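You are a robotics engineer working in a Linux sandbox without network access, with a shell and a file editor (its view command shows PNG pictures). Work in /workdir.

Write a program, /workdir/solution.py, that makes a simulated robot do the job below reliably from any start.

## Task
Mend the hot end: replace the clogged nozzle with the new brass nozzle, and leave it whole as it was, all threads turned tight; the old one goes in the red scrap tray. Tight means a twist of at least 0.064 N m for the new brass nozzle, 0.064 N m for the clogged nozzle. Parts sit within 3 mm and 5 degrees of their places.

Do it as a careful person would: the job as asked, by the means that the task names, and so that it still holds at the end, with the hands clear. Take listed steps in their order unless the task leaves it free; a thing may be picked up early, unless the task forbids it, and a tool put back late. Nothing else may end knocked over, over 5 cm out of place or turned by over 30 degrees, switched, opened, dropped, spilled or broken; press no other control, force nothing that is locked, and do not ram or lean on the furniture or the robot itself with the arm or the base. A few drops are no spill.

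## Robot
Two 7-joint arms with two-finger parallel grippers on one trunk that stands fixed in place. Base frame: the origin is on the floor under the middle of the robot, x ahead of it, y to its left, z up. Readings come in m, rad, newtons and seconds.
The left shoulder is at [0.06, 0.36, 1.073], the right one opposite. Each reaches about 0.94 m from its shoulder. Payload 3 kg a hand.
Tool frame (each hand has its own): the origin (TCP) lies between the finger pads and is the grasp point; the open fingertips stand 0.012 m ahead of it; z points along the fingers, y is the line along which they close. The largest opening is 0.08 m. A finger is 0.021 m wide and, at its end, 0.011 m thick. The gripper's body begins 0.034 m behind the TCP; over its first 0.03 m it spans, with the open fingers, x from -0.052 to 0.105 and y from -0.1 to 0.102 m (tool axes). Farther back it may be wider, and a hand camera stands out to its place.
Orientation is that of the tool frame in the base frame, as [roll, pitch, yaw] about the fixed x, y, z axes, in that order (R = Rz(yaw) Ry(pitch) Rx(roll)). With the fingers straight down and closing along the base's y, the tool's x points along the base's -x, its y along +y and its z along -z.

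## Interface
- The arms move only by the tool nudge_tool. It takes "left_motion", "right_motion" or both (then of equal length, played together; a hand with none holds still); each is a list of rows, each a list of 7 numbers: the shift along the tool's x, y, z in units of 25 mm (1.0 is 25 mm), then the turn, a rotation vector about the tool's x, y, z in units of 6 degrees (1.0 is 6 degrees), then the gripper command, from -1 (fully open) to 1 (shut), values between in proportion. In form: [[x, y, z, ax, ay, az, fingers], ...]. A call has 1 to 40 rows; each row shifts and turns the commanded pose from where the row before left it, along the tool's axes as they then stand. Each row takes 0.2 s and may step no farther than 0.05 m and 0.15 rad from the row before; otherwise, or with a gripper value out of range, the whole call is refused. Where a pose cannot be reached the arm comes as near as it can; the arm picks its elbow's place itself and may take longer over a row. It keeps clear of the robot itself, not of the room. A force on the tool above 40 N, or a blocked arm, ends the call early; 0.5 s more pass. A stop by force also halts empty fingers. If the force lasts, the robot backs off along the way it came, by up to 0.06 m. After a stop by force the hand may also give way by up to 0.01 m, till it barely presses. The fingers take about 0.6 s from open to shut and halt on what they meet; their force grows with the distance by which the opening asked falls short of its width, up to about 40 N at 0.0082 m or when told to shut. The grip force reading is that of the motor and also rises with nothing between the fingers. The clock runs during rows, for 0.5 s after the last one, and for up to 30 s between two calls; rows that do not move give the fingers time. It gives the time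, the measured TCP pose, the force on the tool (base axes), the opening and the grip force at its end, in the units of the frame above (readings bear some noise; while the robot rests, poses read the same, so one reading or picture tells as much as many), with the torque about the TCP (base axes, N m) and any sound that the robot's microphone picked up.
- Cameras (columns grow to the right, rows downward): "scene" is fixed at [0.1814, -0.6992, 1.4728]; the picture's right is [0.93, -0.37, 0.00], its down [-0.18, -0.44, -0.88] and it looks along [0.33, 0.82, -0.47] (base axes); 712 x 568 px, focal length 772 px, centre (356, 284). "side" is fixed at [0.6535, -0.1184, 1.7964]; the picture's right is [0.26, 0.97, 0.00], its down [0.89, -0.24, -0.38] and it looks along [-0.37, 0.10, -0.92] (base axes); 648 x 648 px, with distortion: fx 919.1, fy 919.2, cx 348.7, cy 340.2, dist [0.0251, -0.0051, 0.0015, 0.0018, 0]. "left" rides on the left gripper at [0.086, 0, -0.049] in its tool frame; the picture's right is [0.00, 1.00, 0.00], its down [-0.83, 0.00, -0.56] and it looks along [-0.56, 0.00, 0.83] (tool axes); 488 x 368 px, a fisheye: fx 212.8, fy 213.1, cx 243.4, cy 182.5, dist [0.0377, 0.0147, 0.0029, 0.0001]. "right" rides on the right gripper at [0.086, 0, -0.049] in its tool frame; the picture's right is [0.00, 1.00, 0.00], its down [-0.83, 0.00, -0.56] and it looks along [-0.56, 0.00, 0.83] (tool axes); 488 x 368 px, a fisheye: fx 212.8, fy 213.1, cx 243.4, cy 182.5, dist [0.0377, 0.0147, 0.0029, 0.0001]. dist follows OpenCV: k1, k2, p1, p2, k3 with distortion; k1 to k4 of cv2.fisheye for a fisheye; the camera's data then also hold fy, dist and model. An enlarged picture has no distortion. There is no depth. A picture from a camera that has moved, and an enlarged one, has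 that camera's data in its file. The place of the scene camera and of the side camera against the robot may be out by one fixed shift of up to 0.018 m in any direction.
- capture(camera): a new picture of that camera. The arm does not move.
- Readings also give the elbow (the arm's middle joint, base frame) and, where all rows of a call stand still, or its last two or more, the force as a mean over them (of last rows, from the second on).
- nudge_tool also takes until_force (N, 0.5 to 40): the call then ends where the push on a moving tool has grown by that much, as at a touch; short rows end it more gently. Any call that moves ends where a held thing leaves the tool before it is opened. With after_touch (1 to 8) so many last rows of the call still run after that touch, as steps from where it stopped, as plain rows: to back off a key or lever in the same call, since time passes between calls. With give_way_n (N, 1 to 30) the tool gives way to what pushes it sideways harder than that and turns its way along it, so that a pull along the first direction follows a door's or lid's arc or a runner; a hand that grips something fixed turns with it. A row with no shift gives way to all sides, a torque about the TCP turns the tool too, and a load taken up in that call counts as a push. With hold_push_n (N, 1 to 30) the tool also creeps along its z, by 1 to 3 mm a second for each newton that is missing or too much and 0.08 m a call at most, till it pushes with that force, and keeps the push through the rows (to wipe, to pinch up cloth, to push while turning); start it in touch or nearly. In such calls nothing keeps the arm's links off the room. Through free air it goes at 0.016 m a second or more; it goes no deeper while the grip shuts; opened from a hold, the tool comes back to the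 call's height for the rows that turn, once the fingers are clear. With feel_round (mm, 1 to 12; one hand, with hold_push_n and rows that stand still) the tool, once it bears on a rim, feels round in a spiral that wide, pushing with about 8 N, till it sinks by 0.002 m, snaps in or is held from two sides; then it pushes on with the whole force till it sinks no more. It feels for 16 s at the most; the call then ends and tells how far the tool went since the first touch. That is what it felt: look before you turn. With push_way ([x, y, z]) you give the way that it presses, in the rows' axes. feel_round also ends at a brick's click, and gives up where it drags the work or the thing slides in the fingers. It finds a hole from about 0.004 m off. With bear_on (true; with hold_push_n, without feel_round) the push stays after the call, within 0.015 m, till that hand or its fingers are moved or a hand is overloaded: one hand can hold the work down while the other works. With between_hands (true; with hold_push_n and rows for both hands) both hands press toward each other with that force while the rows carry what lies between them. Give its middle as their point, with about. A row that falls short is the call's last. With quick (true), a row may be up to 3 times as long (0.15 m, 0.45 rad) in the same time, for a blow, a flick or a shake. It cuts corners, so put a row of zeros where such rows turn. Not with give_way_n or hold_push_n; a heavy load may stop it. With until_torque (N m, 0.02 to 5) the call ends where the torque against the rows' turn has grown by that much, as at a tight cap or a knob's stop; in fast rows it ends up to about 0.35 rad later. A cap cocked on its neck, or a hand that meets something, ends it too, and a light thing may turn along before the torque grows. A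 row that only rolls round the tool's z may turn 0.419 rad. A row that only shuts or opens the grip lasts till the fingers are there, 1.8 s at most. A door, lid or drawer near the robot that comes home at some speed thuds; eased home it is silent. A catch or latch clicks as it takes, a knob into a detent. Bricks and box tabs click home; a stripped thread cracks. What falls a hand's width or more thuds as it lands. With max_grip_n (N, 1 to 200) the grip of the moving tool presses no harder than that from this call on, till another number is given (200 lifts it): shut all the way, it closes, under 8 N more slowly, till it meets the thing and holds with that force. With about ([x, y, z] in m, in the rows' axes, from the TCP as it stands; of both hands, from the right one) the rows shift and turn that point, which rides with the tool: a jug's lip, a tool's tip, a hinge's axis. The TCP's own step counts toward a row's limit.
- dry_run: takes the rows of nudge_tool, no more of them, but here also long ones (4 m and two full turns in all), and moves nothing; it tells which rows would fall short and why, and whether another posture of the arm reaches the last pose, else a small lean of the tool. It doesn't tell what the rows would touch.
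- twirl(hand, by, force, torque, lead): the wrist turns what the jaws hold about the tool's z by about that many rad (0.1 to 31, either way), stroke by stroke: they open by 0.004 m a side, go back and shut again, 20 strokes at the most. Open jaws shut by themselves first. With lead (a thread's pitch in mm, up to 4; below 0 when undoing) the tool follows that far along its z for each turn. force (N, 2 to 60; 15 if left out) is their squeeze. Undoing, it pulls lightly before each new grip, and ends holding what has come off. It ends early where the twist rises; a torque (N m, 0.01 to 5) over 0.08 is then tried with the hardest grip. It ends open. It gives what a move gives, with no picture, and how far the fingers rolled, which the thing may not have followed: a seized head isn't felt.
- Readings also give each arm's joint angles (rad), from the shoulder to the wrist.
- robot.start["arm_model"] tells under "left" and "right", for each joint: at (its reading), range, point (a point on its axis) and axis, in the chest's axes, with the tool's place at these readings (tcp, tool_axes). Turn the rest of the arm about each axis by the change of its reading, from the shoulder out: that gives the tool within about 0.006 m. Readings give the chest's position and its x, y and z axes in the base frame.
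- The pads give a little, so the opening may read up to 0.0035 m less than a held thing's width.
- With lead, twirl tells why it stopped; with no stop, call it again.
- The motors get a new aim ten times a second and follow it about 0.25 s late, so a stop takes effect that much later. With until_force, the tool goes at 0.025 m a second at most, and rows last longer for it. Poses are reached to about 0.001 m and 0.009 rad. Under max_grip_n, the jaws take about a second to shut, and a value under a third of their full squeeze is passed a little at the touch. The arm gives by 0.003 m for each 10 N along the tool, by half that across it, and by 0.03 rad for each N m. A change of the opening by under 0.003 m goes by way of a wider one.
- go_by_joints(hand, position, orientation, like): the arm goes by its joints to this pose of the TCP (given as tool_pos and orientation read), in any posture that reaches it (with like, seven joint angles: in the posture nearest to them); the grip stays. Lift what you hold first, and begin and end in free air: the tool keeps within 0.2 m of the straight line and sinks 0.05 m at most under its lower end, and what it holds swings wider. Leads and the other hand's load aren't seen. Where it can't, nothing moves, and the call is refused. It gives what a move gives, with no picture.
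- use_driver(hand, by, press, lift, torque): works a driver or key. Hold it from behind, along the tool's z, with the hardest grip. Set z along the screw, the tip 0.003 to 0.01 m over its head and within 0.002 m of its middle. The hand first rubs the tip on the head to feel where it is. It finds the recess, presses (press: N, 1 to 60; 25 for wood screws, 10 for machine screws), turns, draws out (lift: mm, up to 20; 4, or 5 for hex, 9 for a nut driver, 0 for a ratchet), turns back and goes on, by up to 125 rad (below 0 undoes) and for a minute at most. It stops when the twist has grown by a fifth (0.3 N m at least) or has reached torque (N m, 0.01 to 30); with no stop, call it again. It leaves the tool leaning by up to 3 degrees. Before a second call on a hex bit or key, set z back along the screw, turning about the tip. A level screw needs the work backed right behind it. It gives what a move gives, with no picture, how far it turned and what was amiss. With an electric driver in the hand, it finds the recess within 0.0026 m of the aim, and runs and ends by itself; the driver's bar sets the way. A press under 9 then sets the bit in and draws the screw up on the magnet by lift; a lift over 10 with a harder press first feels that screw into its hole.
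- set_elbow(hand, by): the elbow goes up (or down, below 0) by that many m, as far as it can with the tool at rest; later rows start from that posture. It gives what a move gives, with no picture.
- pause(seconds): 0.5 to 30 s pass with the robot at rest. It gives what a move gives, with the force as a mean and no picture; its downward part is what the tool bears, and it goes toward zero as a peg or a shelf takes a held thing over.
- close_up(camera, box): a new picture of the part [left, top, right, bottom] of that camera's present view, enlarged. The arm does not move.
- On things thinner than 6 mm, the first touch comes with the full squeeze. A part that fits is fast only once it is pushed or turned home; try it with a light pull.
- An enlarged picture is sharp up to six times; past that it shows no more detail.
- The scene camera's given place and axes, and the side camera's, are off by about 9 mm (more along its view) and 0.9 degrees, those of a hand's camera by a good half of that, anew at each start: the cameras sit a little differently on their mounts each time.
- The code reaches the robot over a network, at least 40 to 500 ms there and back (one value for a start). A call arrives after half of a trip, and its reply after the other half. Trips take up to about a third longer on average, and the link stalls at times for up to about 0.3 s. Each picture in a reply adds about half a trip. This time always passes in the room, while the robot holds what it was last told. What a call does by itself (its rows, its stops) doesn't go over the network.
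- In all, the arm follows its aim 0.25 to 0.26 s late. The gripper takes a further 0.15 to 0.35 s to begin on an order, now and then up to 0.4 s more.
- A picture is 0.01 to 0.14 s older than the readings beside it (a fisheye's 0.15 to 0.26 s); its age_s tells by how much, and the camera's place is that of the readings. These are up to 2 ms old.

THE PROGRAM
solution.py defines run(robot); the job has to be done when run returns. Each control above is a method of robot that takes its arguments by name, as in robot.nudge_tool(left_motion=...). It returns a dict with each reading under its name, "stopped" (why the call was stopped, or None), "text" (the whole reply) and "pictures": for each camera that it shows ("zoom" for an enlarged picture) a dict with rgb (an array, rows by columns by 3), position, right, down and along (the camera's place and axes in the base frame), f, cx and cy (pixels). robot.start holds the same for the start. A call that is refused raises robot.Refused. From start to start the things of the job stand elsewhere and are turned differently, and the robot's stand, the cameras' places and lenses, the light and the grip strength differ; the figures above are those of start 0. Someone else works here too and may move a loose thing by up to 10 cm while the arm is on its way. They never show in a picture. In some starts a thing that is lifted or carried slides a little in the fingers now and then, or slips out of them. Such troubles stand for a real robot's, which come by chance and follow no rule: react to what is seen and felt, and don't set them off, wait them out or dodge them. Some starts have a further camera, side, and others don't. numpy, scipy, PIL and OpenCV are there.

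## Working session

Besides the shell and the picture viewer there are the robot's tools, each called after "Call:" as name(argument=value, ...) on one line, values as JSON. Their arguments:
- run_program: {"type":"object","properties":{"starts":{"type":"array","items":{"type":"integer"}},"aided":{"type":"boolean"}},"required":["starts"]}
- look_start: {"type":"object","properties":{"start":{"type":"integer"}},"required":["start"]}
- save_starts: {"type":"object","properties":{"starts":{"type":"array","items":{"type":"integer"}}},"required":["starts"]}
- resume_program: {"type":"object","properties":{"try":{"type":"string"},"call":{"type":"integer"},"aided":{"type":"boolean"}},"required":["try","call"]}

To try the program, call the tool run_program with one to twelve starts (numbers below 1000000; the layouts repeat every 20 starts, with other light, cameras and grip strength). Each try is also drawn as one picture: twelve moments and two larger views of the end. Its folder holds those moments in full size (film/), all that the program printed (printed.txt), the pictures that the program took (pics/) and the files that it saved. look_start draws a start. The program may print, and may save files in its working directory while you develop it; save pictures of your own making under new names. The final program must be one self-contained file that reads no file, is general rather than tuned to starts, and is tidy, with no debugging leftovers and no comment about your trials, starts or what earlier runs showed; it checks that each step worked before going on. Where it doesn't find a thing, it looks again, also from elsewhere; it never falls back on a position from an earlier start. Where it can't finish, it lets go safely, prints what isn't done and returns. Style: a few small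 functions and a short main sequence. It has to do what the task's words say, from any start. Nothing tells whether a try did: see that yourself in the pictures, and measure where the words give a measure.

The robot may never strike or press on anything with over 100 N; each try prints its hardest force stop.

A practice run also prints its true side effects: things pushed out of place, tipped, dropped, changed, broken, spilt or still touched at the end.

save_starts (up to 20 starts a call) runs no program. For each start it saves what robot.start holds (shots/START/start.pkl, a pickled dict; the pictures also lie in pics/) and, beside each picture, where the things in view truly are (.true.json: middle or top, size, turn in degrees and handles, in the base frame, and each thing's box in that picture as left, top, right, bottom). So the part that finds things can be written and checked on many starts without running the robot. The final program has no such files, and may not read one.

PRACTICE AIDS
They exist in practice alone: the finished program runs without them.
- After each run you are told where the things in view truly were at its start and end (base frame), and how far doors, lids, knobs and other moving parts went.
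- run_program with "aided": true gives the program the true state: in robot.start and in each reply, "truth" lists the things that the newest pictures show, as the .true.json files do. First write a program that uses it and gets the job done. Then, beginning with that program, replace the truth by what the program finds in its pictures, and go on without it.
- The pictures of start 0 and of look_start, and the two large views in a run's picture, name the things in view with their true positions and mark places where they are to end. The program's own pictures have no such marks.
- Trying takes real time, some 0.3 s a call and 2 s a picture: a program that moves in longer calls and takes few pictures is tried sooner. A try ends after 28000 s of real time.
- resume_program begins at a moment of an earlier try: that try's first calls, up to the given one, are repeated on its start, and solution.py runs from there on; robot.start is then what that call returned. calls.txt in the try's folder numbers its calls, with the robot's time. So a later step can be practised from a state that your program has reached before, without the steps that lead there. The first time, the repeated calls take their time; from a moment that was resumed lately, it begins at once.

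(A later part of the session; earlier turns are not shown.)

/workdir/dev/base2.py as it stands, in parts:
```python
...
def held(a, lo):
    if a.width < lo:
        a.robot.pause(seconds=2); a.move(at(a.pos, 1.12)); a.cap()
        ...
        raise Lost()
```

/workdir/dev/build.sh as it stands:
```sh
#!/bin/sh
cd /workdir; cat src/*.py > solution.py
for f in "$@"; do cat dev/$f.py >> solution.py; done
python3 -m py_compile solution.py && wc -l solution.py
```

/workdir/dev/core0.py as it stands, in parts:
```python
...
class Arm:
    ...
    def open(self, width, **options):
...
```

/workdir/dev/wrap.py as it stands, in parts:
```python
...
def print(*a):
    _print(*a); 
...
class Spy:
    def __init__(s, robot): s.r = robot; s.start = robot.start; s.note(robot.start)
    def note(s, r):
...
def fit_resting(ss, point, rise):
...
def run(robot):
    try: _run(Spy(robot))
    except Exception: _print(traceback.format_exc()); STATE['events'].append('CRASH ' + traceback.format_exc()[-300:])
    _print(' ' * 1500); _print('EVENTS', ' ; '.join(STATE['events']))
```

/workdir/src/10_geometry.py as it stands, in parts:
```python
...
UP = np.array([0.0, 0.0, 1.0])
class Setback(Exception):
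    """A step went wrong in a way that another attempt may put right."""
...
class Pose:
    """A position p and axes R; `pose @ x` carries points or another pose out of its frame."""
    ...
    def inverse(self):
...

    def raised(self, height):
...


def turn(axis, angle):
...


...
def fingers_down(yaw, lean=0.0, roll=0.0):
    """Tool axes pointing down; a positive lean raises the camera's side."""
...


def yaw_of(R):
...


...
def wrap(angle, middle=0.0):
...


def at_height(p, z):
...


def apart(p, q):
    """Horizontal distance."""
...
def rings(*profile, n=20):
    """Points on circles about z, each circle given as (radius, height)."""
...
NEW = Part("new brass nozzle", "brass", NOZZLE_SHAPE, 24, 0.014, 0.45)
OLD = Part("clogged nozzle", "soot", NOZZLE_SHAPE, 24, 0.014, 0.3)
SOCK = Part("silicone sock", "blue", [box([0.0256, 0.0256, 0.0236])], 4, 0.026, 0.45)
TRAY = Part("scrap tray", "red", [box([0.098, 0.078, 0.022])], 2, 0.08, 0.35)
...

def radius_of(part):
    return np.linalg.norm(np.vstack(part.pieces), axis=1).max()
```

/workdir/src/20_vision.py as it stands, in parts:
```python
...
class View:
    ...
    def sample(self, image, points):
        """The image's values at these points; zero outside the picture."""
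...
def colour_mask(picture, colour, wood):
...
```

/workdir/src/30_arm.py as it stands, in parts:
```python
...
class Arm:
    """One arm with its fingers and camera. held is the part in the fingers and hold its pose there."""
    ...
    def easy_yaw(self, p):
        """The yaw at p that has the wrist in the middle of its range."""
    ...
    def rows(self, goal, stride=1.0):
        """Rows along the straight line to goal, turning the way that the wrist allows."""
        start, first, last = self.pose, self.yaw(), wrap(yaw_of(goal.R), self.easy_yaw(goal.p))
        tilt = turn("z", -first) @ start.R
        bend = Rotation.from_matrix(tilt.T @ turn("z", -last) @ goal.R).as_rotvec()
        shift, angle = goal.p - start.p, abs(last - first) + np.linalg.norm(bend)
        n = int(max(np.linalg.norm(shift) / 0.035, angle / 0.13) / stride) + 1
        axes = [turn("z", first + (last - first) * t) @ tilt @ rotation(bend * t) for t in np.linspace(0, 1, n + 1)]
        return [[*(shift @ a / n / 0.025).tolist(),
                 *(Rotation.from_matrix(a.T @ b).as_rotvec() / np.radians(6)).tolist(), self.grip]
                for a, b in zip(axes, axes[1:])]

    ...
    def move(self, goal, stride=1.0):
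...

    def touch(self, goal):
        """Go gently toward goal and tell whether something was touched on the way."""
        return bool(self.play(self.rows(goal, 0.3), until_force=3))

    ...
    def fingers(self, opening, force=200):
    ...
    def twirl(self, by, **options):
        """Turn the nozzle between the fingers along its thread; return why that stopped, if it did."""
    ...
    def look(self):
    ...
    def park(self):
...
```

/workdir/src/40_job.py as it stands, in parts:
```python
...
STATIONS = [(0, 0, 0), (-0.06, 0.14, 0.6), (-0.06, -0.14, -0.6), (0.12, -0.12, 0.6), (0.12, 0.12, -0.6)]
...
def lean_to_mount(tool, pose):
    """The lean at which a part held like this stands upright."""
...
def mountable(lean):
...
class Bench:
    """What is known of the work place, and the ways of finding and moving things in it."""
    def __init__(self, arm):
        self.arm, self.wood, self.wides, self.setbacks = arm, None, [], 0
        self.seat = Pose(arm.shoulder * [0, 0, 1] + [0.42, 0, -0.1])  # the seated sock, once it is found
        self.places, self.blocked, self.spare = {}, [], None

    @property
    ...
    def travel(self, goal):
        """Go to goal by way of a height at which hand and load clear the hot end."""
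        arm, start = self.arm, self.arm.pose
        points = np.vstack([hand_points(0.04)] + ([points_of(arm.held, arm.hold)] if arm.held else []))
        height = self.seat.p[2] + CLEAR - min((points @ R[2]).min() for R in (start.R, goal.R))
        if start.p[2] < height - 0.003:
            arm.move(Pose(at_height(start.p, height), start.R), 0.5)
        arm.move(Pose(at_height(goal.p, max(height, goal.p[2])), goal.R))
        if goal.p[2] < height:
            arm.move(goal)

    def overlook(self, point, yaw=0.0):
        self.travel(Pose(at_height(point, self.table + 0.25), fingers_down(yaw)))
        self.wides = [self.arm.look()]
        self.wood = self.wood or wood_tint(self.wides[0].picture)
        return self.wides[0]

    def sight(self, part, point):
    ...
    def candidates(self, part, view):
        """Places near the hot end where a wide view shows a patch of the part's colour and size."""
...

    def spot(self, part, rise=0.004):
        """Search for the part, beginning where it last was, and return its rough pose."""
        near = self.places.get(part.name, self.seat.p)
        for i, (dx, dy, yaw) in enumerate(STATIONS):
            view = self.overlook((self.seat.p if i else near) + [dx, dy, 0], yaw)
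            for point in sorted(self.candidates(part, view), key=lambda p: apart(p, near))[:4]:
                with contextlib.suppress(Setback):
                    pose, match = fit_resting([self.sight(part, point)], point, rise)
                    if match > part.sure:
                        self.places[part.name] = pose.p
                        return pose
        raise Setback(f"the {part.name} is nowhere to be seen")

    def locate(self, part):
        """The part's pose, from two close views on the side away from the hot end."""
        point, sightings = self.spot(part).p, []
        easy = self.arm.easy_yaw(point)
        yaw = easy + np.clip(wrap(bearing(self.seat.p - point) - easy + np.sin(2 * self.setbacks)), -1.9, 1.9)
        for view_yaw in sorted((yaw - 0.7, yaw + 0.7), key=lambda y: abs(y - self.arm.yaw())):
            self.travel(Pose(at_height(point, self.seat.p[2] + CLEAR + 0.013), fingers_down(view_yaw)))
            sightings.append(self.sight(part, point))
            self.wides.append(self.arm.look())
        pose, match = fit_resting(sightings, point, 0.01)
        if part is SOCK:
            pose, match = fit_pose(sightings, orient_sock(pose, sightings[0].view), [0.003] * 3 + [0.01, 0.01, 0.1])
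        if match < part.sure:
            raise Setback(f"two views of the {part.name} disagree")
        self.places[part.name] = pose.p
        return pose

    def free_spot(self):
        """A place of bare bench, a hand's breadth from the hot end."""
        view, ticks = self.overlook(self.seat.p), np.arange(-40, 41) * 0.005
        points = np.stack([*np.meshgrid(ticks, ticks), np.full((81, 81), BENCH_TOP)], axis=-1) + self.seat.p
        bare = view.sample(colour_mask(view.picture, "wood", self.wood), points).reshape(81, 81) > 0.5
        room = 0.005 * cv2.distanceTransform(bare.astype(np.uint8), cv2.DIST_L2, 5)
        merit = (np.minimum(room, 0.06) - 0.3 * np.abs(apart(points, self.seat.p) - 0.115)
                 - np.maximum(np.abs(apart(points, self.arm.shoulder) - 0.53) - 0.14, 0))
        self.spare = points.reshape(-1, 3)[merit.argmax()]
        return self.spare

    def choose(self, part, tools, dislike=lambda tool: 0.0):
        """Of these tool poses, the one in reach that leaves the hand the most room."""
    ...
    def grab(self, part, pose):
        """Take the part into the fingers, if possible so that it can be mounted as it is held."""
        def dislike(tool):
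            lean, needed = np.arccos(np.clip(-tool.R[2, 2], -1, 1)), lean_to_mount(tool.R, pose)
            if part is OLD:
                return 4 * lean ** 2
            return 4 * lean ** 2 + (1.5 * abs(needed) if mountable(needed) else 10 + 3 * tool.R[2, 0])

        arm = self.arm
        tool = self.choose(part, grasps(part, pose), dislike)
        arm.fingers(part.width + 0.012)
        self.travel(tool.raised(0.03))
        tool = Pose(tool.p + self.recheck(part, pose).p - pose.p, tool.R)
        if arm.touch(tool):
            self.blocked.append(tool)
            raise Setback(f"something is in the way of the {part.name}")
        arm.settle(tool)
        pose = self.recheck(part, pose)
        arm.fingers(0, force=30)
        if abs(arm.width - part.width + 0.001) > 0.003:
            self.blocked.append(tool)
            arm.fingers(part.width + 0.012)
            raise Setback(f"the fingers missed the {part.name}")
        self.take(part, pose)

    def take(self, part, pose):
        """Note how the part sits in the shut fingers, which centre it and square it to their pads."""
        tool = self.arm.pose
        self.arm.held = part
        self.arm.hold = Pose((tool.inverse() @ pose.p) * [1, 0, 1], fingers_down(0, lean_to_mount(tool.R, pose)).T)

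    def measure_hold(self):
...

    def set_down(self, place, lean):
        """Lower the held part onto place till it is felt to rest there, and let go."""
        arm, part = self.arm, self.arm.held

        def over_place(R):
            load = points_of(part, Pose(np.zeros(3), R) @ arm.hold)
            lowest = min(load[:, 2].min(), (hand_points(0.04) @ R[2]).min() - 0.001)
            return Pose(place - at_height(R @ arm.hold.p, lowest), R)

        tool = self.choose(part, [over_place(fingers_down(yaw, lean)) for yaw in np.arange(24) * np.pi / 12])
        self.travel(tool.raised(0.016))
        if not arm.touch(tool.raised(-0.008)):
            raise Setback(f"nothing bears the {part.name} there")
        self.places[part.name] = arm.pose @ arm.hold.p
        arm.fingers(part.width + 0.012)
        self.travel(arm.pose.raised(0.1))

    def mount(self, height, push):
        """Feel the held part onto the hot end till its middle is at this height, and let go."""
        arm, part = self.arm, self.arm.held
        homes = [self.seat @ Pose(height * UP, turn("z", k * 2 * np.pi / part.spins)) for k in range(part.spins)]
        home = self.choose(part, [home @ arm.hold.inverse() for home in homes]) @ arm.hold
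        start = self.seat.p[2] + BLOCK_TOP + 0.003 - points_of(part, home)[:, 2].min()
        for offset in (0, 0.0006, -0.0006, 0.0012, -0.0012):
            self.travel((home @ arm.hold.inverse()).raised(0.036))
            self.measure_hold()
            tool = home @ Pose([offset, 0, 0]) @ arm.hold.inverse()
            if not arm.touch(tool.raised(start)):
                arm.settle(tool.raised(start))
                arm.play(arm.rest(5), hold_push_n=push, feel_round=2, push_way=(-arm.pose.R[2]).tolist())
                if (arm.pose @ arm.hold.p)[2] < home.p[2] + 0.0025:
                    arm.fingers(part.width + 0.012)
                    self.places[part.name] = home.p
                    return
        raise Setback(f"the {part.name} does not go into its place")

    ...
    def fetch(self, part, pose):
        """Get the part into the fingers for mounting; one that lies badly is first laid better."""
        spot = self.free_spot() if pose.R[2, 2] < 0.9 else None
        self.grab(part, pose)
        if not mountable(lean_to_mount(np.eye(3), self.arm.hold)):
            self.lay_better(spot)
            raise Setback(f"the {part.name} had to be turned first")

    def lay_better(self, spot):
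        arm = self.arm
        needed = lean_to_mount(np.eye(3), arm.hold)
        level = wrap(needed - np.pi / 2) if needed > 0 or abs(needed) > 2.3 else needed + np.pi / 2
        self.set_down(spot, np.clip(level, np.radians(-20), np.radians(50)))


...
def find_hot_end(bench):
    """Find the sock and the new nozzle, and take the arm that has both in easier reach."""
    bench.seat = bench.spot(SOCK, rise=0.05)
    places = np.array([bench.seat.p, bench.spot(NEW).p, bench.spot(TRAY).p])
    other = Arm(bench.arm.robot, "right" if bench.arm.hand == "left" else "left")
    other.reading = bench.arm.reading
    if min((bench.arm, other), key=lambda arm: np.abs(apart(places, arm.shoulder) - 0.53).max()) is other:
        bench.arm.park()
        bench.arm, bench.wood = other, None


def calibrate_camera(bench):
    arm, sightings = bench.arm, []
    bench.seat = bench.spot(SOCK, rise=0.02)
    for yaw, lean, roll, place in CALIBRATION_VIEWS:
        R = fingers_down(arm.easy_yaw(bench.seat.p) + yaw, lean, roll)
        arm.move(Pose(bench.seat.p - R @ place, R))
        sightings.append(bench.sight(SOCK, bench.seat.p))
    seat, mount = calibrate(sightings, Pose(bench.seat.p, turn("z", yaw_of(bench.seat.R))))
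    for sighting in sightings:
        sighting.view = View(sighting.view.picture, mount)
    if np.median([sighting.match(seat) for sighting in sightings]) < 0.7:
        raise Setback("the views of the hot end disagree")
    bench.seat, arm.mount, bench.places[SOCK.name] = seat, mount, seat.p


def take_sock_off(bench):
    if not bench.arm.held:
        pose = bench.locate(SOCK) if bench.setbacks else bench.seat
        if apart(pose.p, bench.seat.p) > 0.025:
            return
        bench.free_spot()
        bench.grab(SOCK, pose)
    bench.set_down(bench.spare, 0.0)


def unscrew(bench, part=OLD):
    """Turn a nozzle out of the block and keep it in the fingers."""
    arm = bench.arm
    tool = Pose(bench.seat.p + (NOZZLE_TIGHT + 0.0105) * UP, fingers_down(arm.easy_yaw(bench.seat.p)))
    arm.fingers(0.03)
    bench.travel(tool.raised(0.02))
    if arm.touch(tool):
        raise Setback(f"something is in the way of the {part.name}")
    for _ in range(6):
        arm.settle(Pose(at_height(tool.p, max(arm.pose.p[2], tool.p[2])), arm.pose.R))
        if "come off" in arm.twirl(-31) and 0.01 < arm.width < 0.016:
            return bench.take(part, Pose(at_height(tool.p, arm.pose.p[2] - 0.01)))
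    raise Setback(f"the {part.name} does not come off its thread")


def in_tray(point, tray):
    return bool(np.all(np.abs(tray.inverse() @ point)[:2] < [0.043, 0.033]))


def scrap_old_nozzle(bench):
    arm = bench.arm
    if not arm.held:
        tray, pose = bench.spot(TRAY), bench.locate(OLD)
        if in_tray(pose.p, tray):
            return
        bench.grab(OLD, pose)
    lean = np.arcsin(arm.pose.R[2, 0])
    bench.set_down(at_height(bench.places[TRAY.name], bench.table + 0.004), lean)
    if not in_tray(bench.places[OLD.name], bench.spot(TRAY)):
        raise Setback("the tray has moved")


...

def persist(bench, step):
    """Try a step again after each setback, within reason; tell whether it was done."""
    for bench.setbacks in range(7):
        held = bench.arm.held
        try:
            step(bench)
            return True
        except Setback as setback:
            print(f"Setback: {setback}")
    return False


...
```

```bash
cd /workdir; cut -c1-230 runs/019_start0/printed.txt | head -170
```

```text
  1    1.7 nudge [ 0.5801 -0.3052  1.3031] yaw -0 lean 0 w 0.0799  
  2    4.1 nudge [ 0.42   -0.4606  1.3035] yaw -0 lean 0 w 0.0799  
  3    6.4 nudge [ 0.4199 -0.0004  1.1516] yaw 0 lean -0 w 0.0801  
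      [5] rest1 silicone sock q 0.93 [0.489  0.0136 0.9725] tilt 0 head 78 yaw 0.3 err [4.  3.6 0.5] (true tilt 0 yaw -90.0)
  6    8.6 nudge [0.4889 0.014  1.1496] yaw 0 lean -0 w 0.0801  
      [8] rest1 new brass nozzle q 0.85 [ 0.4153 -0.0828  0.9059] tilt 0 head 0 yaw -0.0 err [ 5.3  1.2 -7.1] (true tilt 0 yaw -115.0)
  9   10.3 nudge [0.4886 0.013  1.1507] yaw 0 lean -0 w 0.0801  
      [11] rest1 scrap tray q 0.74 [ 0.4945 -0.1441  0.9012] tilt 1 head -102 yaw 90.4 err [ 9.5 -4.1 -9.8] (true tilt 0 yaw -90.0)
 12   13.2 nudge [0.4897 0.0133 1.3033] yaw 0 lean -0 w 0.0801  
 13   16.8 nudge [0.4212 0.4602 1.3044] yaw 0 lean -0 w 0.0801  
 14   20.9 nudge [0.4885 0.0135 1.1498] yaw -0 lean 0 w 0.0799  
      [16] rest1 silicone sock q 0.94 [0.4837 0.0126 0.9749] tilt 0 head -157 yaw -0.2 err [-1.3  2.6  2.9] (true tilt 0 yaw -90.0)
 17   24.6 nudge [0.4843 0.0126 1.0754] yaw 78 lean 0 w 0.0799  
 19   27.7 nudge [ 0.5486 -0.032   1.0347] yaw 16 lean -0 w 0.0799  
 21   31.2 nudge [0.4938 0.0243 1.0281] yaw -48 lean -0 w 0.0799  
 23   34.6 nudge [0.5164 0.0827 1.0342] yaw 16 lean 0 w 0.0799  
 25   38.3 nudge [0.4885 0.0353 1.0302] yaw 79 lean 23 w 0.0799  
 27   42.2 nudge [0.4943 0.026  1.0281] yaw 142 lean -0 w 0.0799  
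 29   45.7 nudge [ 0.4466 -0.0034  1.0294] yaw -155 lean 0 w 0.0799  
 31   48.7 nudge [0.5381 0.0328 1.0548] yaw 141 lean 0 w 0.0799  
 33   51.8 nudge [0.4844 0.0123 1.0256] yaw 79 lean -0 w 0.0799  
      cal [0.4853 0.0104 0.9713] tilt 0 head 0 yaw -0.3 err [ 0.3  0.4 -0.7] (true tilt 0 yaw -90.0) [-1.7 -1.4  2.6 -4.4  0.8 -0.4]
 35   55.5 nudge [0.4844 0.0104 1.149 ] yaw 0 lean -0 w 0.0799  
 38   57.6 nudge [0.4844 0.0104 1.1489] yaw 0 lean -0 w 0.0378 {'max_grip_n': 200} 
 39   59.4 nudge [0.4859 0.0105 1.0108] yaw -0 lean 0 w 0.0378  
 40   60.6 nudge [0.4849 0.0109 1.008 ] yaw -0 lean 0 w 0.0378  
      [41] fit silicone sock q 0.97 [0.4853 0.0103 0.9713] tilt 0 head 0 yaw -0.3 err [ 0.3  0.3 -0.7] (true tilt 0 yaw -90.0)
 42   62.7 nudge [0.4849 0.0103 0.9775] yaw -0 lean -0 w 0.0378 {'until_force': 3} 
      [43] fit silicone sock q 0.94 [0.4862 0.0101 0.9714] tilt 0 head 0 yaw -0.2 err [ 1.2  0.1 -0.6] (true tilt 0 yaw -90.0)
 44   64.8 nudge [0.485  0.0101 0.9776] yaw -0 lean 0 w 0.0251 {'max_grip_n': 30} 
 46   66.6 nudge [0.4851 0.0101 1.0173] yaw -0 lean -0 w 0.0251  hold [-1.2 -0.   6.2] true [ 0.1 -0.1  5.3] tilt 0 heard: pop
 47   72.3 nudge [0.602  0.0105 1.017 ] yaw 165 lean 0 w 0.0251  hold [-1.2 -0.   6.2] true [0.1 0.5 6. ] tilt 0 
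 48   73.9 nudge [0.6017 0.0104 0.933 ] yaw 165 lean 0 w 0.0251  hold [-1.2 -0.   6.2] true [0.4 0.3 6. ] tilt 0 
 49   75.7 nudge [0.6016 0.0096 0.9176] yaw 165 lean 0 w 0.0251 {'until_force': 3} hold [-1.2 -0.   6.2] true [ 0.3 -0.5  5.6] tilt 0 stopped in row 3 (right hand): the force on the tool changed by as much as was asked
 50   77.3 nudge [0.6016 0.0097 0.9176] yaw 165 lean 0 w 0.0374 {'max_grip_n': 200} 
 51   79.6 nudge [0.6017 0.0097 1.011 ] yaw 165 lean 0 w 0.0374  
 52   80.8 nudge [0.6013 0.0098 1.0181] yaw 165 lean 0 w 0.0374  
 53   82.3 nudge [0.6013 0.0098 1.0181] yaw 165 lean 0 w 0.0293 {'max_grip_n': 200} 
 54   85.8 nudge [0.4846 0.0098 1.011 ] yaw 78 lean -0 w 0.0293  
 55   87.0 nudge [0.4856 0.0106 1.0056] yaw 78 lean 0 w 0.0293  
 56   88.4 nudge [0.4852 0.0098 0.9849] yaw 78 lean 0 w 0.0293 {'until_force': 3} 
 57   89.7 nudge [0.4855 0.0111 0.985 ] yaw 78 lean 0 w 0.0293  
 58   90.9 nudge [0.4854 0.0106 0.9855] yaw 78 lean 0 w 0.0293  
 59  155.9 twirl [0.4849 0.0101 0.9886] yaw -91 lean -0 w 0.0218 {'by': -31, 'force': 25, 'lead': -1.0} fingers rolled: -15.882 | strokes: 6
 60  200.3 twirl [0.4848 0.0103 0.9951] yaw -90 lean -1 w 0.0126 {'by': -31, 'force': 25, 'lead': -1.0} fingers rolled: -9.425 | strokes: 4 | stopped: it has come off its thread and is still held
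 62  209.1 nudge [0.4851 0.0102 1.0068] yaw 122 lean -1 w 0.0126  hold [ 0.2  0.  10. ] true [ 0.3  0.2 10.8] tilt 0 
 63  217.8 nudge [0.4846 0.0098 1.0192] yaw -26 lean -1 w 0.0126  hold [ 0.2  0.  10. ] true [-0.2  0.3 10.2] tilt 0 
 64  224.8 nudge [0.4846 0.0105 1.0243] yaw -90 lean -1 w 0.0126  hold [ 0.2  0.  10. ] true [-0.4 -0.7 10.3] tilt 0 
 65  230.8 nudge [ 0.4945 -0.1443  1.0225] yaw 90 lean -1 w 0.0126  hold [ 0.2  0.  10. ] true [-0.2  0.5 10.5] tilt 0 
 66  232.5 nudge [ 0.4949 -0.1448  0.9423] yaw 90 lean -0 w 0.0126  hold [ 0.2  0.  10. ] true [ 0.3 -0.1 10.3] tilt 0 
 67  234.1 nudge [ 0.4949 -0.1442  0.9279] yaw 90 lean -1 w 0.0126 {'until_force': 3} hold [ 0.2  0.  10. ] true [-0.1 -0.1 10.9] tilt 0 stopped in row 3 (right hand): the force on the tool changed by as much as was asked
 68  235.5 nudge [ 0.4949 -0.1443  0.9279] yaw 90 lean -1 w 0.0264 {'max_grip_n': 200} 
 69  237.6 nudge [ 0.4948 -0.1434  1.0117] yaw 90 lean -1 w 0.0264  
 70  238.8 nudge [ 0.4943 -0.1447  1.0289] yaw 90 lean -1 w 0.0264  
 71  242.4 nudge [ 0.4952 -0.1442  1.148 ] yaw 0 lean -0 w 0.0264  
      [73] rest1 scrap tray q 0.70 [ 0.4881 -0.1383  0.9093] tilt 0 head -3 yaw 89.9 err [ 2.1  0.7 -1.7] (true tilt 0 yaw -90.0)
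 74  244.7 nudge [ 0.4159 -0.0828  1.1488] yaw -0 lean 0 w 0.0264  
      [76] rest1 new brass nozzle q 0.94 [ 0.4116 -0.0826  0.9069] tilt 0 head 0 yaw -0.0 err [ 1.6  1.4 -6.1] (true tilt 0 yaw -115.0)
 77  247.0 nudge [ 0.4105 -0.0828  1.0151] yaw 11 lean 0 w 0.0264  
 80  250.6 nudge [ 0.4126 -0.0828  1.0115] yaw 92 lean 0 w 0.0264  
      [82] rest2 new brass nozzle q 0.87 [ 0.4099 -0.0835  0.9123] tilt 0 head 0 yaw -0.0 err [-0.1  0.5 -0.7] (true tilt 0 yaw -115.0)
 84  252.7 nudge [ 0.4126 -0.0828  1.0115] yaw 92 lean 0 w 0.0264 {'max_grip_n': 200} 
 85  253.9 nudge [ 0.4097 -0.0828  1.0113] yaw 90 lean -0 w 0.0264  
 86  255.4 nudge [ 0.4093 -0.0837  0.9493] yaw 90 lean -0 w 0.0264  
      [87] fit new brass nozzle q 0.81 [ 0.4101 -0.0831  0.9123] tilt 0 head 0 yaw -0.0 err [ 0.1  0.9 -0.7] (true tilt 0 yaw -115.0)
 88  257.5 nudge [ 0.4106 -0.0835  0.9184] yaw 90 lean -0 w 0.0264 {'until_force': 3} 
 89  258.8 nudge [ 0.4094 -0.0828  0.9182] yaw 90 lean -0 w 0.0264  
 90  260.0 nudge [ 0.4102 -0.0832  0.9193] yaw 90 lean 0 w 0.0264  
      [91] fit new brass nozzle q 0.81 [ 0.4103 -0.0826  0.9122] tilt 0 head 0 yaw -0.1 err [ 0.3  1.4 -0.8] (true tilt 0 yaw -115.0)
 92  262.1 nudge [ 0.4102 -0.0832  0.9192] yaw 90 lean 0 w 0.0127 {'max_grip_n': 30} 
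 94  264.6 nudge [ 0.4107 -0.0831  1.019 ] yaw 90 lean 0 w 0.0127  hold [-0.6 -0.   7. ] true [ 0.9 -0.3  6. ] tilt 0 
 95  266.4 nudge [0.4864 0.0085 1.0215] yaw 90 lean 0 w 0.0127  hold [-0.6 -0.   7. ] true [0.5 0.4 5.5] tilt 0 
      [96] fit new brass nozzle q 0.22 [0.4864 0.0092 1.0148] tilt 0 head 26 yaw 89.6 err [ 0.4  1.2 -1.2] (true tilt 0 yaw -115.0)
 97  268.5 nudge [0.4845 0.0098 0.994 ] yaw 89 lean 0 w 0.0127 {'until_force': 3} hold [-0.7  0.   6.7] true [ 0.8 -0.5  6. ] tilt 0 
 98  269.8 nudge [0.4845 0.0097 0.994 ] yaw 90 lean 0 w 0.0127  hold [-0.7  0.   6.7] true [ 0.7 -0.5  6. ] tilt 0 
 99  271.0 nudge [0.486  0.01   0.9931] yaw 90 lean 0 w 0.0127  hold [-0.7  0.   6.7] true [ 1.  -0.   6.1] tilt 0 
100  272.2 nudge [0.4851 0.0102 0.9942] yaw 90 lean 0 w 0.0127  hold [-0.7  0.   6.7] true [0.2 0.1 6.2] tilt 0 
101  277.6 nudge [0.485  0.0101 0.9854] yaw 90 lean 0 w 0.0127 {'hold_push_n': 5, 'feel_round': 2} hold [-0.7  0.   6.7] true [0.1 0.  5.4] tilt 0 the right tool went since the first touch: [0.0, 0.0, 0.0] | stopped in row 5 (righ
102  279.2 nudge [0.485  0.0101 0.9854] yaw 90 lean 0 w 0.0267 {'max_grip_n': 200} 
103  280.4 nudge [0.485  0.0101 0.9854] yaw 90 lean 0 w 0.0295 {'max_grip_n': 200} 
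104  281.9 nudge [0.4847 0.0108 1.011 ] yaw 90 lean 0 w 0.0295  
105  283.4 nudge [0.4858 0.0103 1.0119] yaw 78 lean -0 w 0.0295  
106  284.6 nudge [0.4851 0.0107 1.0097] yaw 78 lean -0 w 0.0295  
      [107] fit new brass nozzle q 0.70 [0.4854 0.0105 0.9784] tilt 0 head 0 yaw -0.3 err [ 0.4  0.5 -1.6] (true tilt 0 yaw -116.0)
108  286.1 nudge [0.4854 0.0096 0.9897] yaw 78 lean 0 w 0.0295  
109  287.3 nudge [0.4853 0.0111 0.9884] yaw 78 lean 0 w 0.0295  
110  288.5 nudge [0.4857 0.0103 0.9893] yaw 78 lean -0 w 0.0295  
111  355.1 twirl [0.4842 0.0107 0.9875] yaw -103 lean -0 w 0.0219 {'by': 31, 'force': 25, 'lead': 1.0, 'torque': 0.13} fingers rolled: 18.85 | strokes: 7
112  356.8 nudge [0.4842 0.0107 0.9875] yaw -103 lean -0 w 0.0296 {'max_grip_n': 200} 
      [113] fit new brass nozzle q 0.62 [0.4851 0.0103 0.9751] tilt 0 head 0 yaw -0.3 err [ 0.1  0.3 -1.9] (true tilt 0 yaw -114.0)
114  365.6 nudge [0.4841 0.0109 0.9878] yaw -169 lean 0 w 0.0296  
115  369.1 nudge [0.4839 0.0104 0.9876] yaw -103 lean -0 w 0.0296  
116  370.4 nudge [0.4855 0.0109 0.9854] yaw -104 lean 0 w 0.0296  
117  399.9 twirl [0.4848 0.0101 0.9848] yaw 116 lean 0 w 0.0216 {'by': 31, 'force': 25, 'lead': 1.0, 'torque': 0.13} fingers rolled: 6.562 | strokes: 4 | stopped: the twist at the wrist rose to the torque asked for
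118  401.5 nudge [0.4848 0.0101 0.9848] yaw 116 lean 0 w 0.0297 {'max_grip_n': 200} 
      [119] fit new brass nozzle q 0.55 [0.4854 0.0107 0.9747] tilt 0 head 0 yaw -0.3 err [ 0.4  0.7 -1.3] (true tilt 0 yaw -115.0)
120  403.2 nudge [0.4847 0.0104 1.0114] yaw 116 lean 0 w 0.0297  
121  407.4 nudge [0.5992 0.0094 1.1491] yaw 0 lean -0 w 0.0297  
      [123] rest1 silicone sock q 0.92 [0.6025 0.0115 0.909 ] tilt 1 head -82 yaw -14.6 err [ 0.5  1.5 -3. ] (true tilt 0 yaw 75.0)
124  412.8 nudge [0.6039 0.0118 1.0133] yaw 140 lean -0 w 0.0297  
127  416.4 nudge [0.6013 0.0122 1.0117] yaw -139 lean 0 w 0.0297  
      [129] rest2 silicone sock q 0.87 [0.6023 0.01   0.9112] tilt 0 head 18 yaw -15.4 err [ 0.3 -0.  -0.8] (true tilt 0 yaw 75.0)
      [129] fit silicone sock q 0.87 [0.6023 0.01   0.9112] tilt 0 head 19 yaw -15.4 err [ 0.3 -0.  -0.8] (true tilt 0 yaw 75.0)
131  418.9 nudge [0.6013 0.0123 1.0118] yaw -139 lean 0 w 0.0377 {'max_grip_n': 200} 
132  421.6 nudge [0.6025 0.0094 1.0109] yaw 164 lean -0 w 0.0377  
133  423.0 nudge [0.6021 0.0117 0.9476] yaw 165 lean 0 w 0.0377  
      [134] fit silicone sock q 0.92 [0.6019 0.0104 0.911 ] tilt 0 head 19 yaw -15.1 err [-0.1  0.4 -1. ] (true tilt 0 yaw 75.0)
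135  425.1 nudge [0.6022 0.0102 0.9178] yaw 164 lean 0 w 0.0377 {'until_force': 3} 
      [136] fit silicone sock q 0.92 [0.6015 0.0103 0.9109] tilt 0 head 19 yaw -15.0 err [-0.5  0.3 -1.1] (true tilt 0 yaw 75.0)
137  427.2 nudge [0.6024 0.0098 0.9178] yaw 164 lean 0 w 0.0256 {'max_grip_n': 30} 
139  429.6 nudge [0.6037 0.0082 1.0179] yaw 164 lean 0 w 0.0256  hold [-1.  -0.   6.9] true [-0.6  0.4  4.9] tilt 0 
140  432.9 nudge [0.485  0.0107 1.0184] yaw 90 lean 0 w 0.0256  hold [-1.  -0.   6.9] true [-0.3 -0.   5.4] tilt 0 
141  434.1 nudge [0.4854 0.009  1.0145] yaw 90 lean 1 w 0.0256  hold [-1.  -0.   6.9] true [-1.1  0.4  5.5] tilt 0 
      [142] fit silicone sock q 0.58 [0.4854 0.0101 1.0076] tilt 0 head 121 yaw 89.6 err [ 0.4  0.1 -1.4] (true tilt 0 yaw 0.0)
143  435.9 nudge [0.4843 0.0094 0.9911] yaw 90 lean -0 w 0.0256 {'until_force': 3} hold [-1.2  0.   6.9] true [-0.6  0.3  5.1] tilt 0 
144  437.1 nudge [0.4854 0.0094 0.9928] yaw 90 lean 1 w 0.0256  hold [-1.2  0.   6.9] true [-0.7 -0.6  5.8] tilt 0 
145  446.4 nudge [0.4848 0.0091 0.9775] yaw 89 lean 0 w 0.0256 {'hold_push_n': 8, 'feel_round': 2} hold [-1.2  0.   6.9] true [-0.9 -0.2  5.5] tilt 0 the right tool went since the first touch: [-0.0008, -0.0001, -0.011] | stopped 
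146  448.0 nudge [0.4848 0.0091 0.9775] yaw 89 lean 0 w 0.0375 {'max_grip_n': 200} 
147  449.5 nudge [0.4844 0.0091 1.0112] yaw 89 lean 0 w 0.0375  
148  450.9 nudge [0.486  0.0103 1.0167] yaw 78 lean -0 w 0.0375  
      [149] fit silicone sock q 0.96 [0.4852 0.0106 0.9711] tilt 0 head 0 yaw -1.2 err [ 0.2  0.6 -0.9] (true tilt 0 yaw -1.0)
150  454.4 nudge [0.4854 0.0111 1.1997] yaw -0 lean -0 w 0.0375  
The hot end is mended.
                                                                                                                                                                                                                                      
EVENTS 150:The hot end is mended.
```

```bash
cd /workdir; python3 - <<'EOF'
import re
p='src/30_arm.py'; s=open(p).read()
s=s.replace('''        start, first, last = self.pose, self.yaw(), wrap(yaw_of(goal.R), self.easy_yaw(goal.p))
''','''        start, first = self.pose, self.yaw()
        slight = abs(wrap(yaw_of(goal.R) - first)) < 0.1
        last = wrap(yaw_of(goal.R), first if slight else self.easy_yaw(goal.p))
''')
s=s.replace('''    def touch(self, goal):''','''    def near(self, goal):
        return np.linalg.norm(self.pose.p - goal.p) < 0.01 and np.abs(self.pose.R - goal.R).max() < 0.1

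    def change_posture(self, goal):
        """Go to goal, high in free air, by the joints."""
        self.move(Pose(at_height(self.pose.p, goal.p[2]), self.pose.R))
        self.reading = self.robot.go_by_joints(
            hand=self.hand, position=goal.p.tolist(), orientation=Rotation.from_matrix(goal.R).as_euler("xyz").tolist(),
            like=list(self.robot.start[self.hand + "_joint angles"]))

    def touch(self, goal):''')
open(p,'w').write(s)

p='src/40_job.py'; s=open(p).read()
s=s.replace('''        self.arm, self.wood, self.wides, self.setbacks = arm, None, [], 0
        self.seat = Pose(arm.shoulder * [0, 0, 1] + [0.42, 0, -0.1])  # the seated sock, once it is found
        self.places, self.blocked, self.spare = {}, [], None
''','''        self.arm, self.attempt = arm, 0
        self.seat = Pose(arm.shoulder * [0, 0, 1] + [0.42, 0, -0.1])  # the seated sock, once it is found
        self.last_seen = {SOCK.name: self.seat}
        self.wood, self.wides = None, []  # the bench's tint and the latest wide views of it
        self.blocked = []  # grasps that failed
''')
s=s.replace('''        arm.move(Pose(at_height(goal.p, max(height, goal.p[2])), goal.R))
        if goal.p[2] < height:
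            arm.move(goal)
''','''        above = Pose(at_height(goal.p, max(height, goal.p[2])), goal.R)
        arm.move(above)
        if not arm.near(above):
            arm.change_posture(above.raised(0.1))
            arm.move(above)
        if goal.p[2] < height:
            arm.move(goal)
''')
s=s.replace('''        self.travel(Pose(at_height(point, self.table + 0.25), fingers_down(yaw)))
        self.wides''','''        height, lean = (0.13, np.arcsin(self.arm.pose.R[2, 0])) if self.arm.held else (0.25, 0.0)
        self.travel(Pose(at_height(point, self.table + height), fingers_down(yaw, lean)))
        self.wides''')
s=s.replace('''        near = self.places.get(part.name, self.seat.p)
        for i, (dx, dy, yaw) in enumerate(STATIONS):
            view = self.overlook((self.seat.p if i else near) + [dx, dy, 0], yaw)
            for point in sorted(self.candidates(part, view), key=lambda p: apart(p, near))[:4]:
                with contextlib.suppress(Setback):
                    pose, match = fit_resting([self.sight(part, point)], point, rise)
                    if match > part.sure:
                        self.places[part.name] = pose.p
                        return pose
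''','''        near = self.last_seen.get(part.name, self.arm.pose).p
        for i, (dx, dy, yaw) in enumerate(STATIONS):
            view = self.overlook((self.seat.p if i else near) + [dx, dy, 0], yaw)
            for point in sorted(self.candidates(part, view), key=lambda p: apart(p, near))[:4]:
                with contextlib.suppress(Setback):
                    pose, match = fit_resting([self.sight(part, point)], point, rise)
                    if match > part.sure:
                        return self.note(part, pose)
''')
s=s.replace('''    def spot(self, part, rise=0.004):''','''    def note(self, part, pose):
        """Remember the pose; of its like ones, that which is nearest to how the part last stood."""
        self.last_seen[part.name] = spun_like(part, pose, self.last_seen.get(part.name, pose).R)
        return self.last_seen[part.name]

    def spot(self, part, rise=0.004):''')
s=s.replace("np.sin(2 * self.setbacks)","np.sin(2 * self.attempt)")
s=s.replace('''        self.places[part.name] = pose.p
        return pose

    def free_spot''','''        return self.note(part, pose)

    def free_spot''')
s=s.replace('''        self.spare = points.reshape(-1, 3)[merit.argmax()]
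        return self.spare
''','''        return points.reshape(-1, 3)[merit.argmax()]
''')
s=s.replace('''        tool = self.arm.pose
        self.arm.held = part
        self.arm.hold = Pose((tool.inverse() @ pose.p) * [1, 0, 1], fingers_down(0, lean_to_mount(tool.R, pose)).T)
''','''        seen = self.arm.pose.inverse() @ pose
        square = Pose(seen.p * [1, 0, 1], fingers_down(0, lean_to_mount(np.eye(3), seen)).T)
        self.arm.held, self.arm.hold = part, spun_like(part, square, seen.R)
        self.last_seen.pop(part.name, None)
''')
s=s.replace('''    def set_down(self, place, lean):
        """Lower the held part onto place till it is felt to rest there, and let go."""''','''    def lower(self, place, lean):
        """Lower the held part onto place till it is felt to rest there."""''')
s=s.replace('''        self.places[part.name] = arm.pose @ arm.hold.p
        arm.fingers(part.width + 0.012)
        self.travel(arm.pose.raised(0.1))
''','''
    def let_go(self):
        arm = self.arm
        self.last_seen[arm.held.name] = arm.pose @ arm.hold
        arm.fingers(arm.held.width + 0.012)
''')
s=s.replace('''        homes = [self.seat @ Pose(height * UP, turn("z", k * 2 * np.pi / part.spins)) for k in range(part.spins)]
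        home = self.choose(part, [home @ arm.hold.inverse() for home in homes]) @ arm.hold
''','''        tools = [home @ arm.hold.inverse() for home in spun(part, self.seat.raised(height))]
        home = self.choose(part, tools, lambda tool: 3 * (part is SOCK and tool is not tools[0])) @ arm.hold
''')
s=s.replace('''                    arm.fingers(part.width + 0.012)
                    self.places[part.name] = home.p
                    return
''','''                    return self.let_go()
''')
s=s.replace('''        spot = self.free_spot() if pose.R[2, 2] < 0.9 else None
        self.grab(part, pose)
        if not mountable(lean_to_mount(np.eye(3), self.arm.hold)):
            self.lay_better(spot)
            raise Setback(f"the {part.name} had to be turned first")

    def lay_better(self, spot):
        arm = self.arm
        needed = lean_to_mount(np.eye(3), arm.hold)
        level = wrap(needed - np.pi / 2) if needed > 0 or abs(needed) > 2.3 else needed + np.pi / 2
        self.set_down(spot, np.clip(level, np.radians(-20), np.radians(50)))
''','''        self.grab(part, pose)
        needed = lean_to_mount(np.eye(3), self.arm.hold)
        if not mountable(needed):
            level = wrap(needed - np.pi / 2) if needed > 0 or abs(needed) > 2.3 else needed + np.pi / 2
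            self.lower(self.free_spot(), np.clip(level, np.radians(-20), np.radians(50)))
            self.let_go()
            raise Setback(f"the {part.name} had to be turned first")
''')
s=s.replace("bench.seat, arm.mount, bench.places[SOCK.name] = seat, mount, seat.p","bench.seat, arm.mount = bench.note(SOCK, seat), mount")
s=s.replace('''    if not bench.arm.held:
        pose = bench.locate(SOCK) if bench.setbacks else bench.seat
        if apart(pose.p, bench.seat.p) > 0.025:
            return
        bench.free_spot()
        bench.grab(SOCK, pose)
    bench.set_down(bench.spare, 0.0)
''','''    place = bench.free_spot()
    if not bench.arm.held:
        pose = bench.locate(SOCK) if bench.attempt else bench.seat
        if apart(pose.p, bench.seat.p) > 0.025:
            return
        bench.grab(SOCK, pose)
    bench.lower(place, 0.0)
    bench.let_go()
''')
s=s.replace('''        if "come off" in arm.twirl(-31) and 0.01 < arm.width < 0.016:
''','''        if "come off" in arm.twirl(-31):
''')
s=s.replace('''    lean = np.arcsin(arm.pose.R[2, 0])
    bench.set_down(at_height(bench.places[TRAY.name], bench.table + 0.004), lean)
    if not in_tray(bench.places[OLD.name], bench.spot(TRAY)):
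        raise Setback("the tray has moved")
''','''    floor = at_height(bench.spot(TRAY).p, bench.table + 0.004)
    bench.lower(floor, np.arcsin(arm.pose.R[2, 0]))
    view = arm.look()
    red = view.sample(colour_mask(view.picture, TRAY.colour, bench.wood), floor + rings((0.02, 0)))
    print("red", red.mean())
    if red.mean() < 0.2:
        raise Setback("the tray is not under the clogged nozzle")
    bench.let_go()
    if not in_tray(bench.last_seen[OLD.name].p, bench.spot(TRAY)):
        raise Setback("the tray has moved")
''')
s=s[:s.index('def persist')]+'''def put_down(bench):
    if bench.arm.held:
        bench.lower(bench.free_spot(), np.arcsin(bench.arm.pose.R[2, 0]))
        bench.let_go()


def withdraw(bench):
    bench.travel(Pose(at_height(bench.arm.pose.p, bench.table + 0.3), fingers_down(0)))


def persist(bench, step):
    """Try a step again after each setback, within reason; tell whether it was done."""
    for attempt in range(7):
        bench.attempt = attempt
        try:
            step(bench)
            return True
        except (Setback, bench.arm.robot.Refused) as setback:
            print(f"Setback: {setback}")
    return False


def run(robot):
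    bench = Bench(Arm(robot, "left"))
    undone = [find_hot_end, calibrate_camera, take_sock_off, unscrew_old_nozzle, scrap_old_nozzle,
              screw_in_new_nozzle, put_sock_back]
    for step in list(undone):
        if persist(bench, step):
            undone.remove(step)
        elif not persist(bench, put_down) or step is not scrap_old_nozzle:
            break
    persist(bench, withdraw)
    print("Not done: " + ", ".join(step.__name__.replace("_", " ") for step in undone) if undone
          else "The hot end is mended.")
'''
s=s.replace('''    bench.seat = bench.spot(SOCK, rise=0.05)
    places = np.array([bench.seat.p, bench.spot(NEW).p, bench.spot(TRAY).p])
    other = Arm(bench.arm.robot, "right" if bench.arm.hand == "left" else "left")
    other.reading = bench.arm.reading
''','''    other = Arm(bench.arm.robot, "right")
    other.park()
    bench.seat = bench.spot(SOCK, rise=0.05)
    places = np.array([bench.seat.p, bench.spot(NEW).p, bench.spot(TRAY).p])
''')
s=s.replace('''def unscrew(bench, part=OLD):''','''def unscrew(bench, part):''')
s=s.replace('''def in_tray(''','''def unscrew_old_nozzle(bench):
    unscrew(bench, OLD)


def in_tray(''')
open(p,'w').write(s)

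p='src/10_geometry.py'; s=open(p).read()
s=s.replace('''def radius_of(part):''','''def spun(part, pose):
    """The poses, this one first, in which the part looks just the same."""
    return [Pose(pose.p, pose.R @ turn("z", k * 2 * np.pi / part.spins)) for k in range(part.spins)]


def spun_like(part, pose, R):
    return max(spun(part, pose), key=lambda like: np.sum(like.R * R))


def radius_of(part):''')
open(p,'w').write(s)

p='dev/wrap.py'; s=open(p).read()
s=s.replace("' ' * 1500","' ' * 3000").replace("s.start = robot.start;","s.start = robot.start; s.Refused = robot.Refused;")
open(p,'w').write(s)
EOF
grep -n "places\|spare\|setbacks\|set_down" src/*.py; dev/build.sh wrap
```

```text
src/40_job.py:258:    places = np.array([bench.seat.p, bench.spot(NEW).p, bench.spot(TRAY).p])
src/40_job.py:259:    if min((bench.arm, other), key=lambda arm: np.abs(apart(places, arm.shoulder) - 0.53).max()) is other:
920 solution.py
```

```bash
cd /workdir; python3 - <<'EOF'
p='src/40_job.py'; s=open(p).read()
s=s.replace('''    other = Arm(bench.arm.robot, "right")
    other.park()
''','''    other = Arm(bench.arm.robot, "right")
    other.reading = bench.arm.reading
    other.park()
''')
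open(p,'w').write(s)
EOF
dev/build.sh wrap
```

```text
921 solution.py
```

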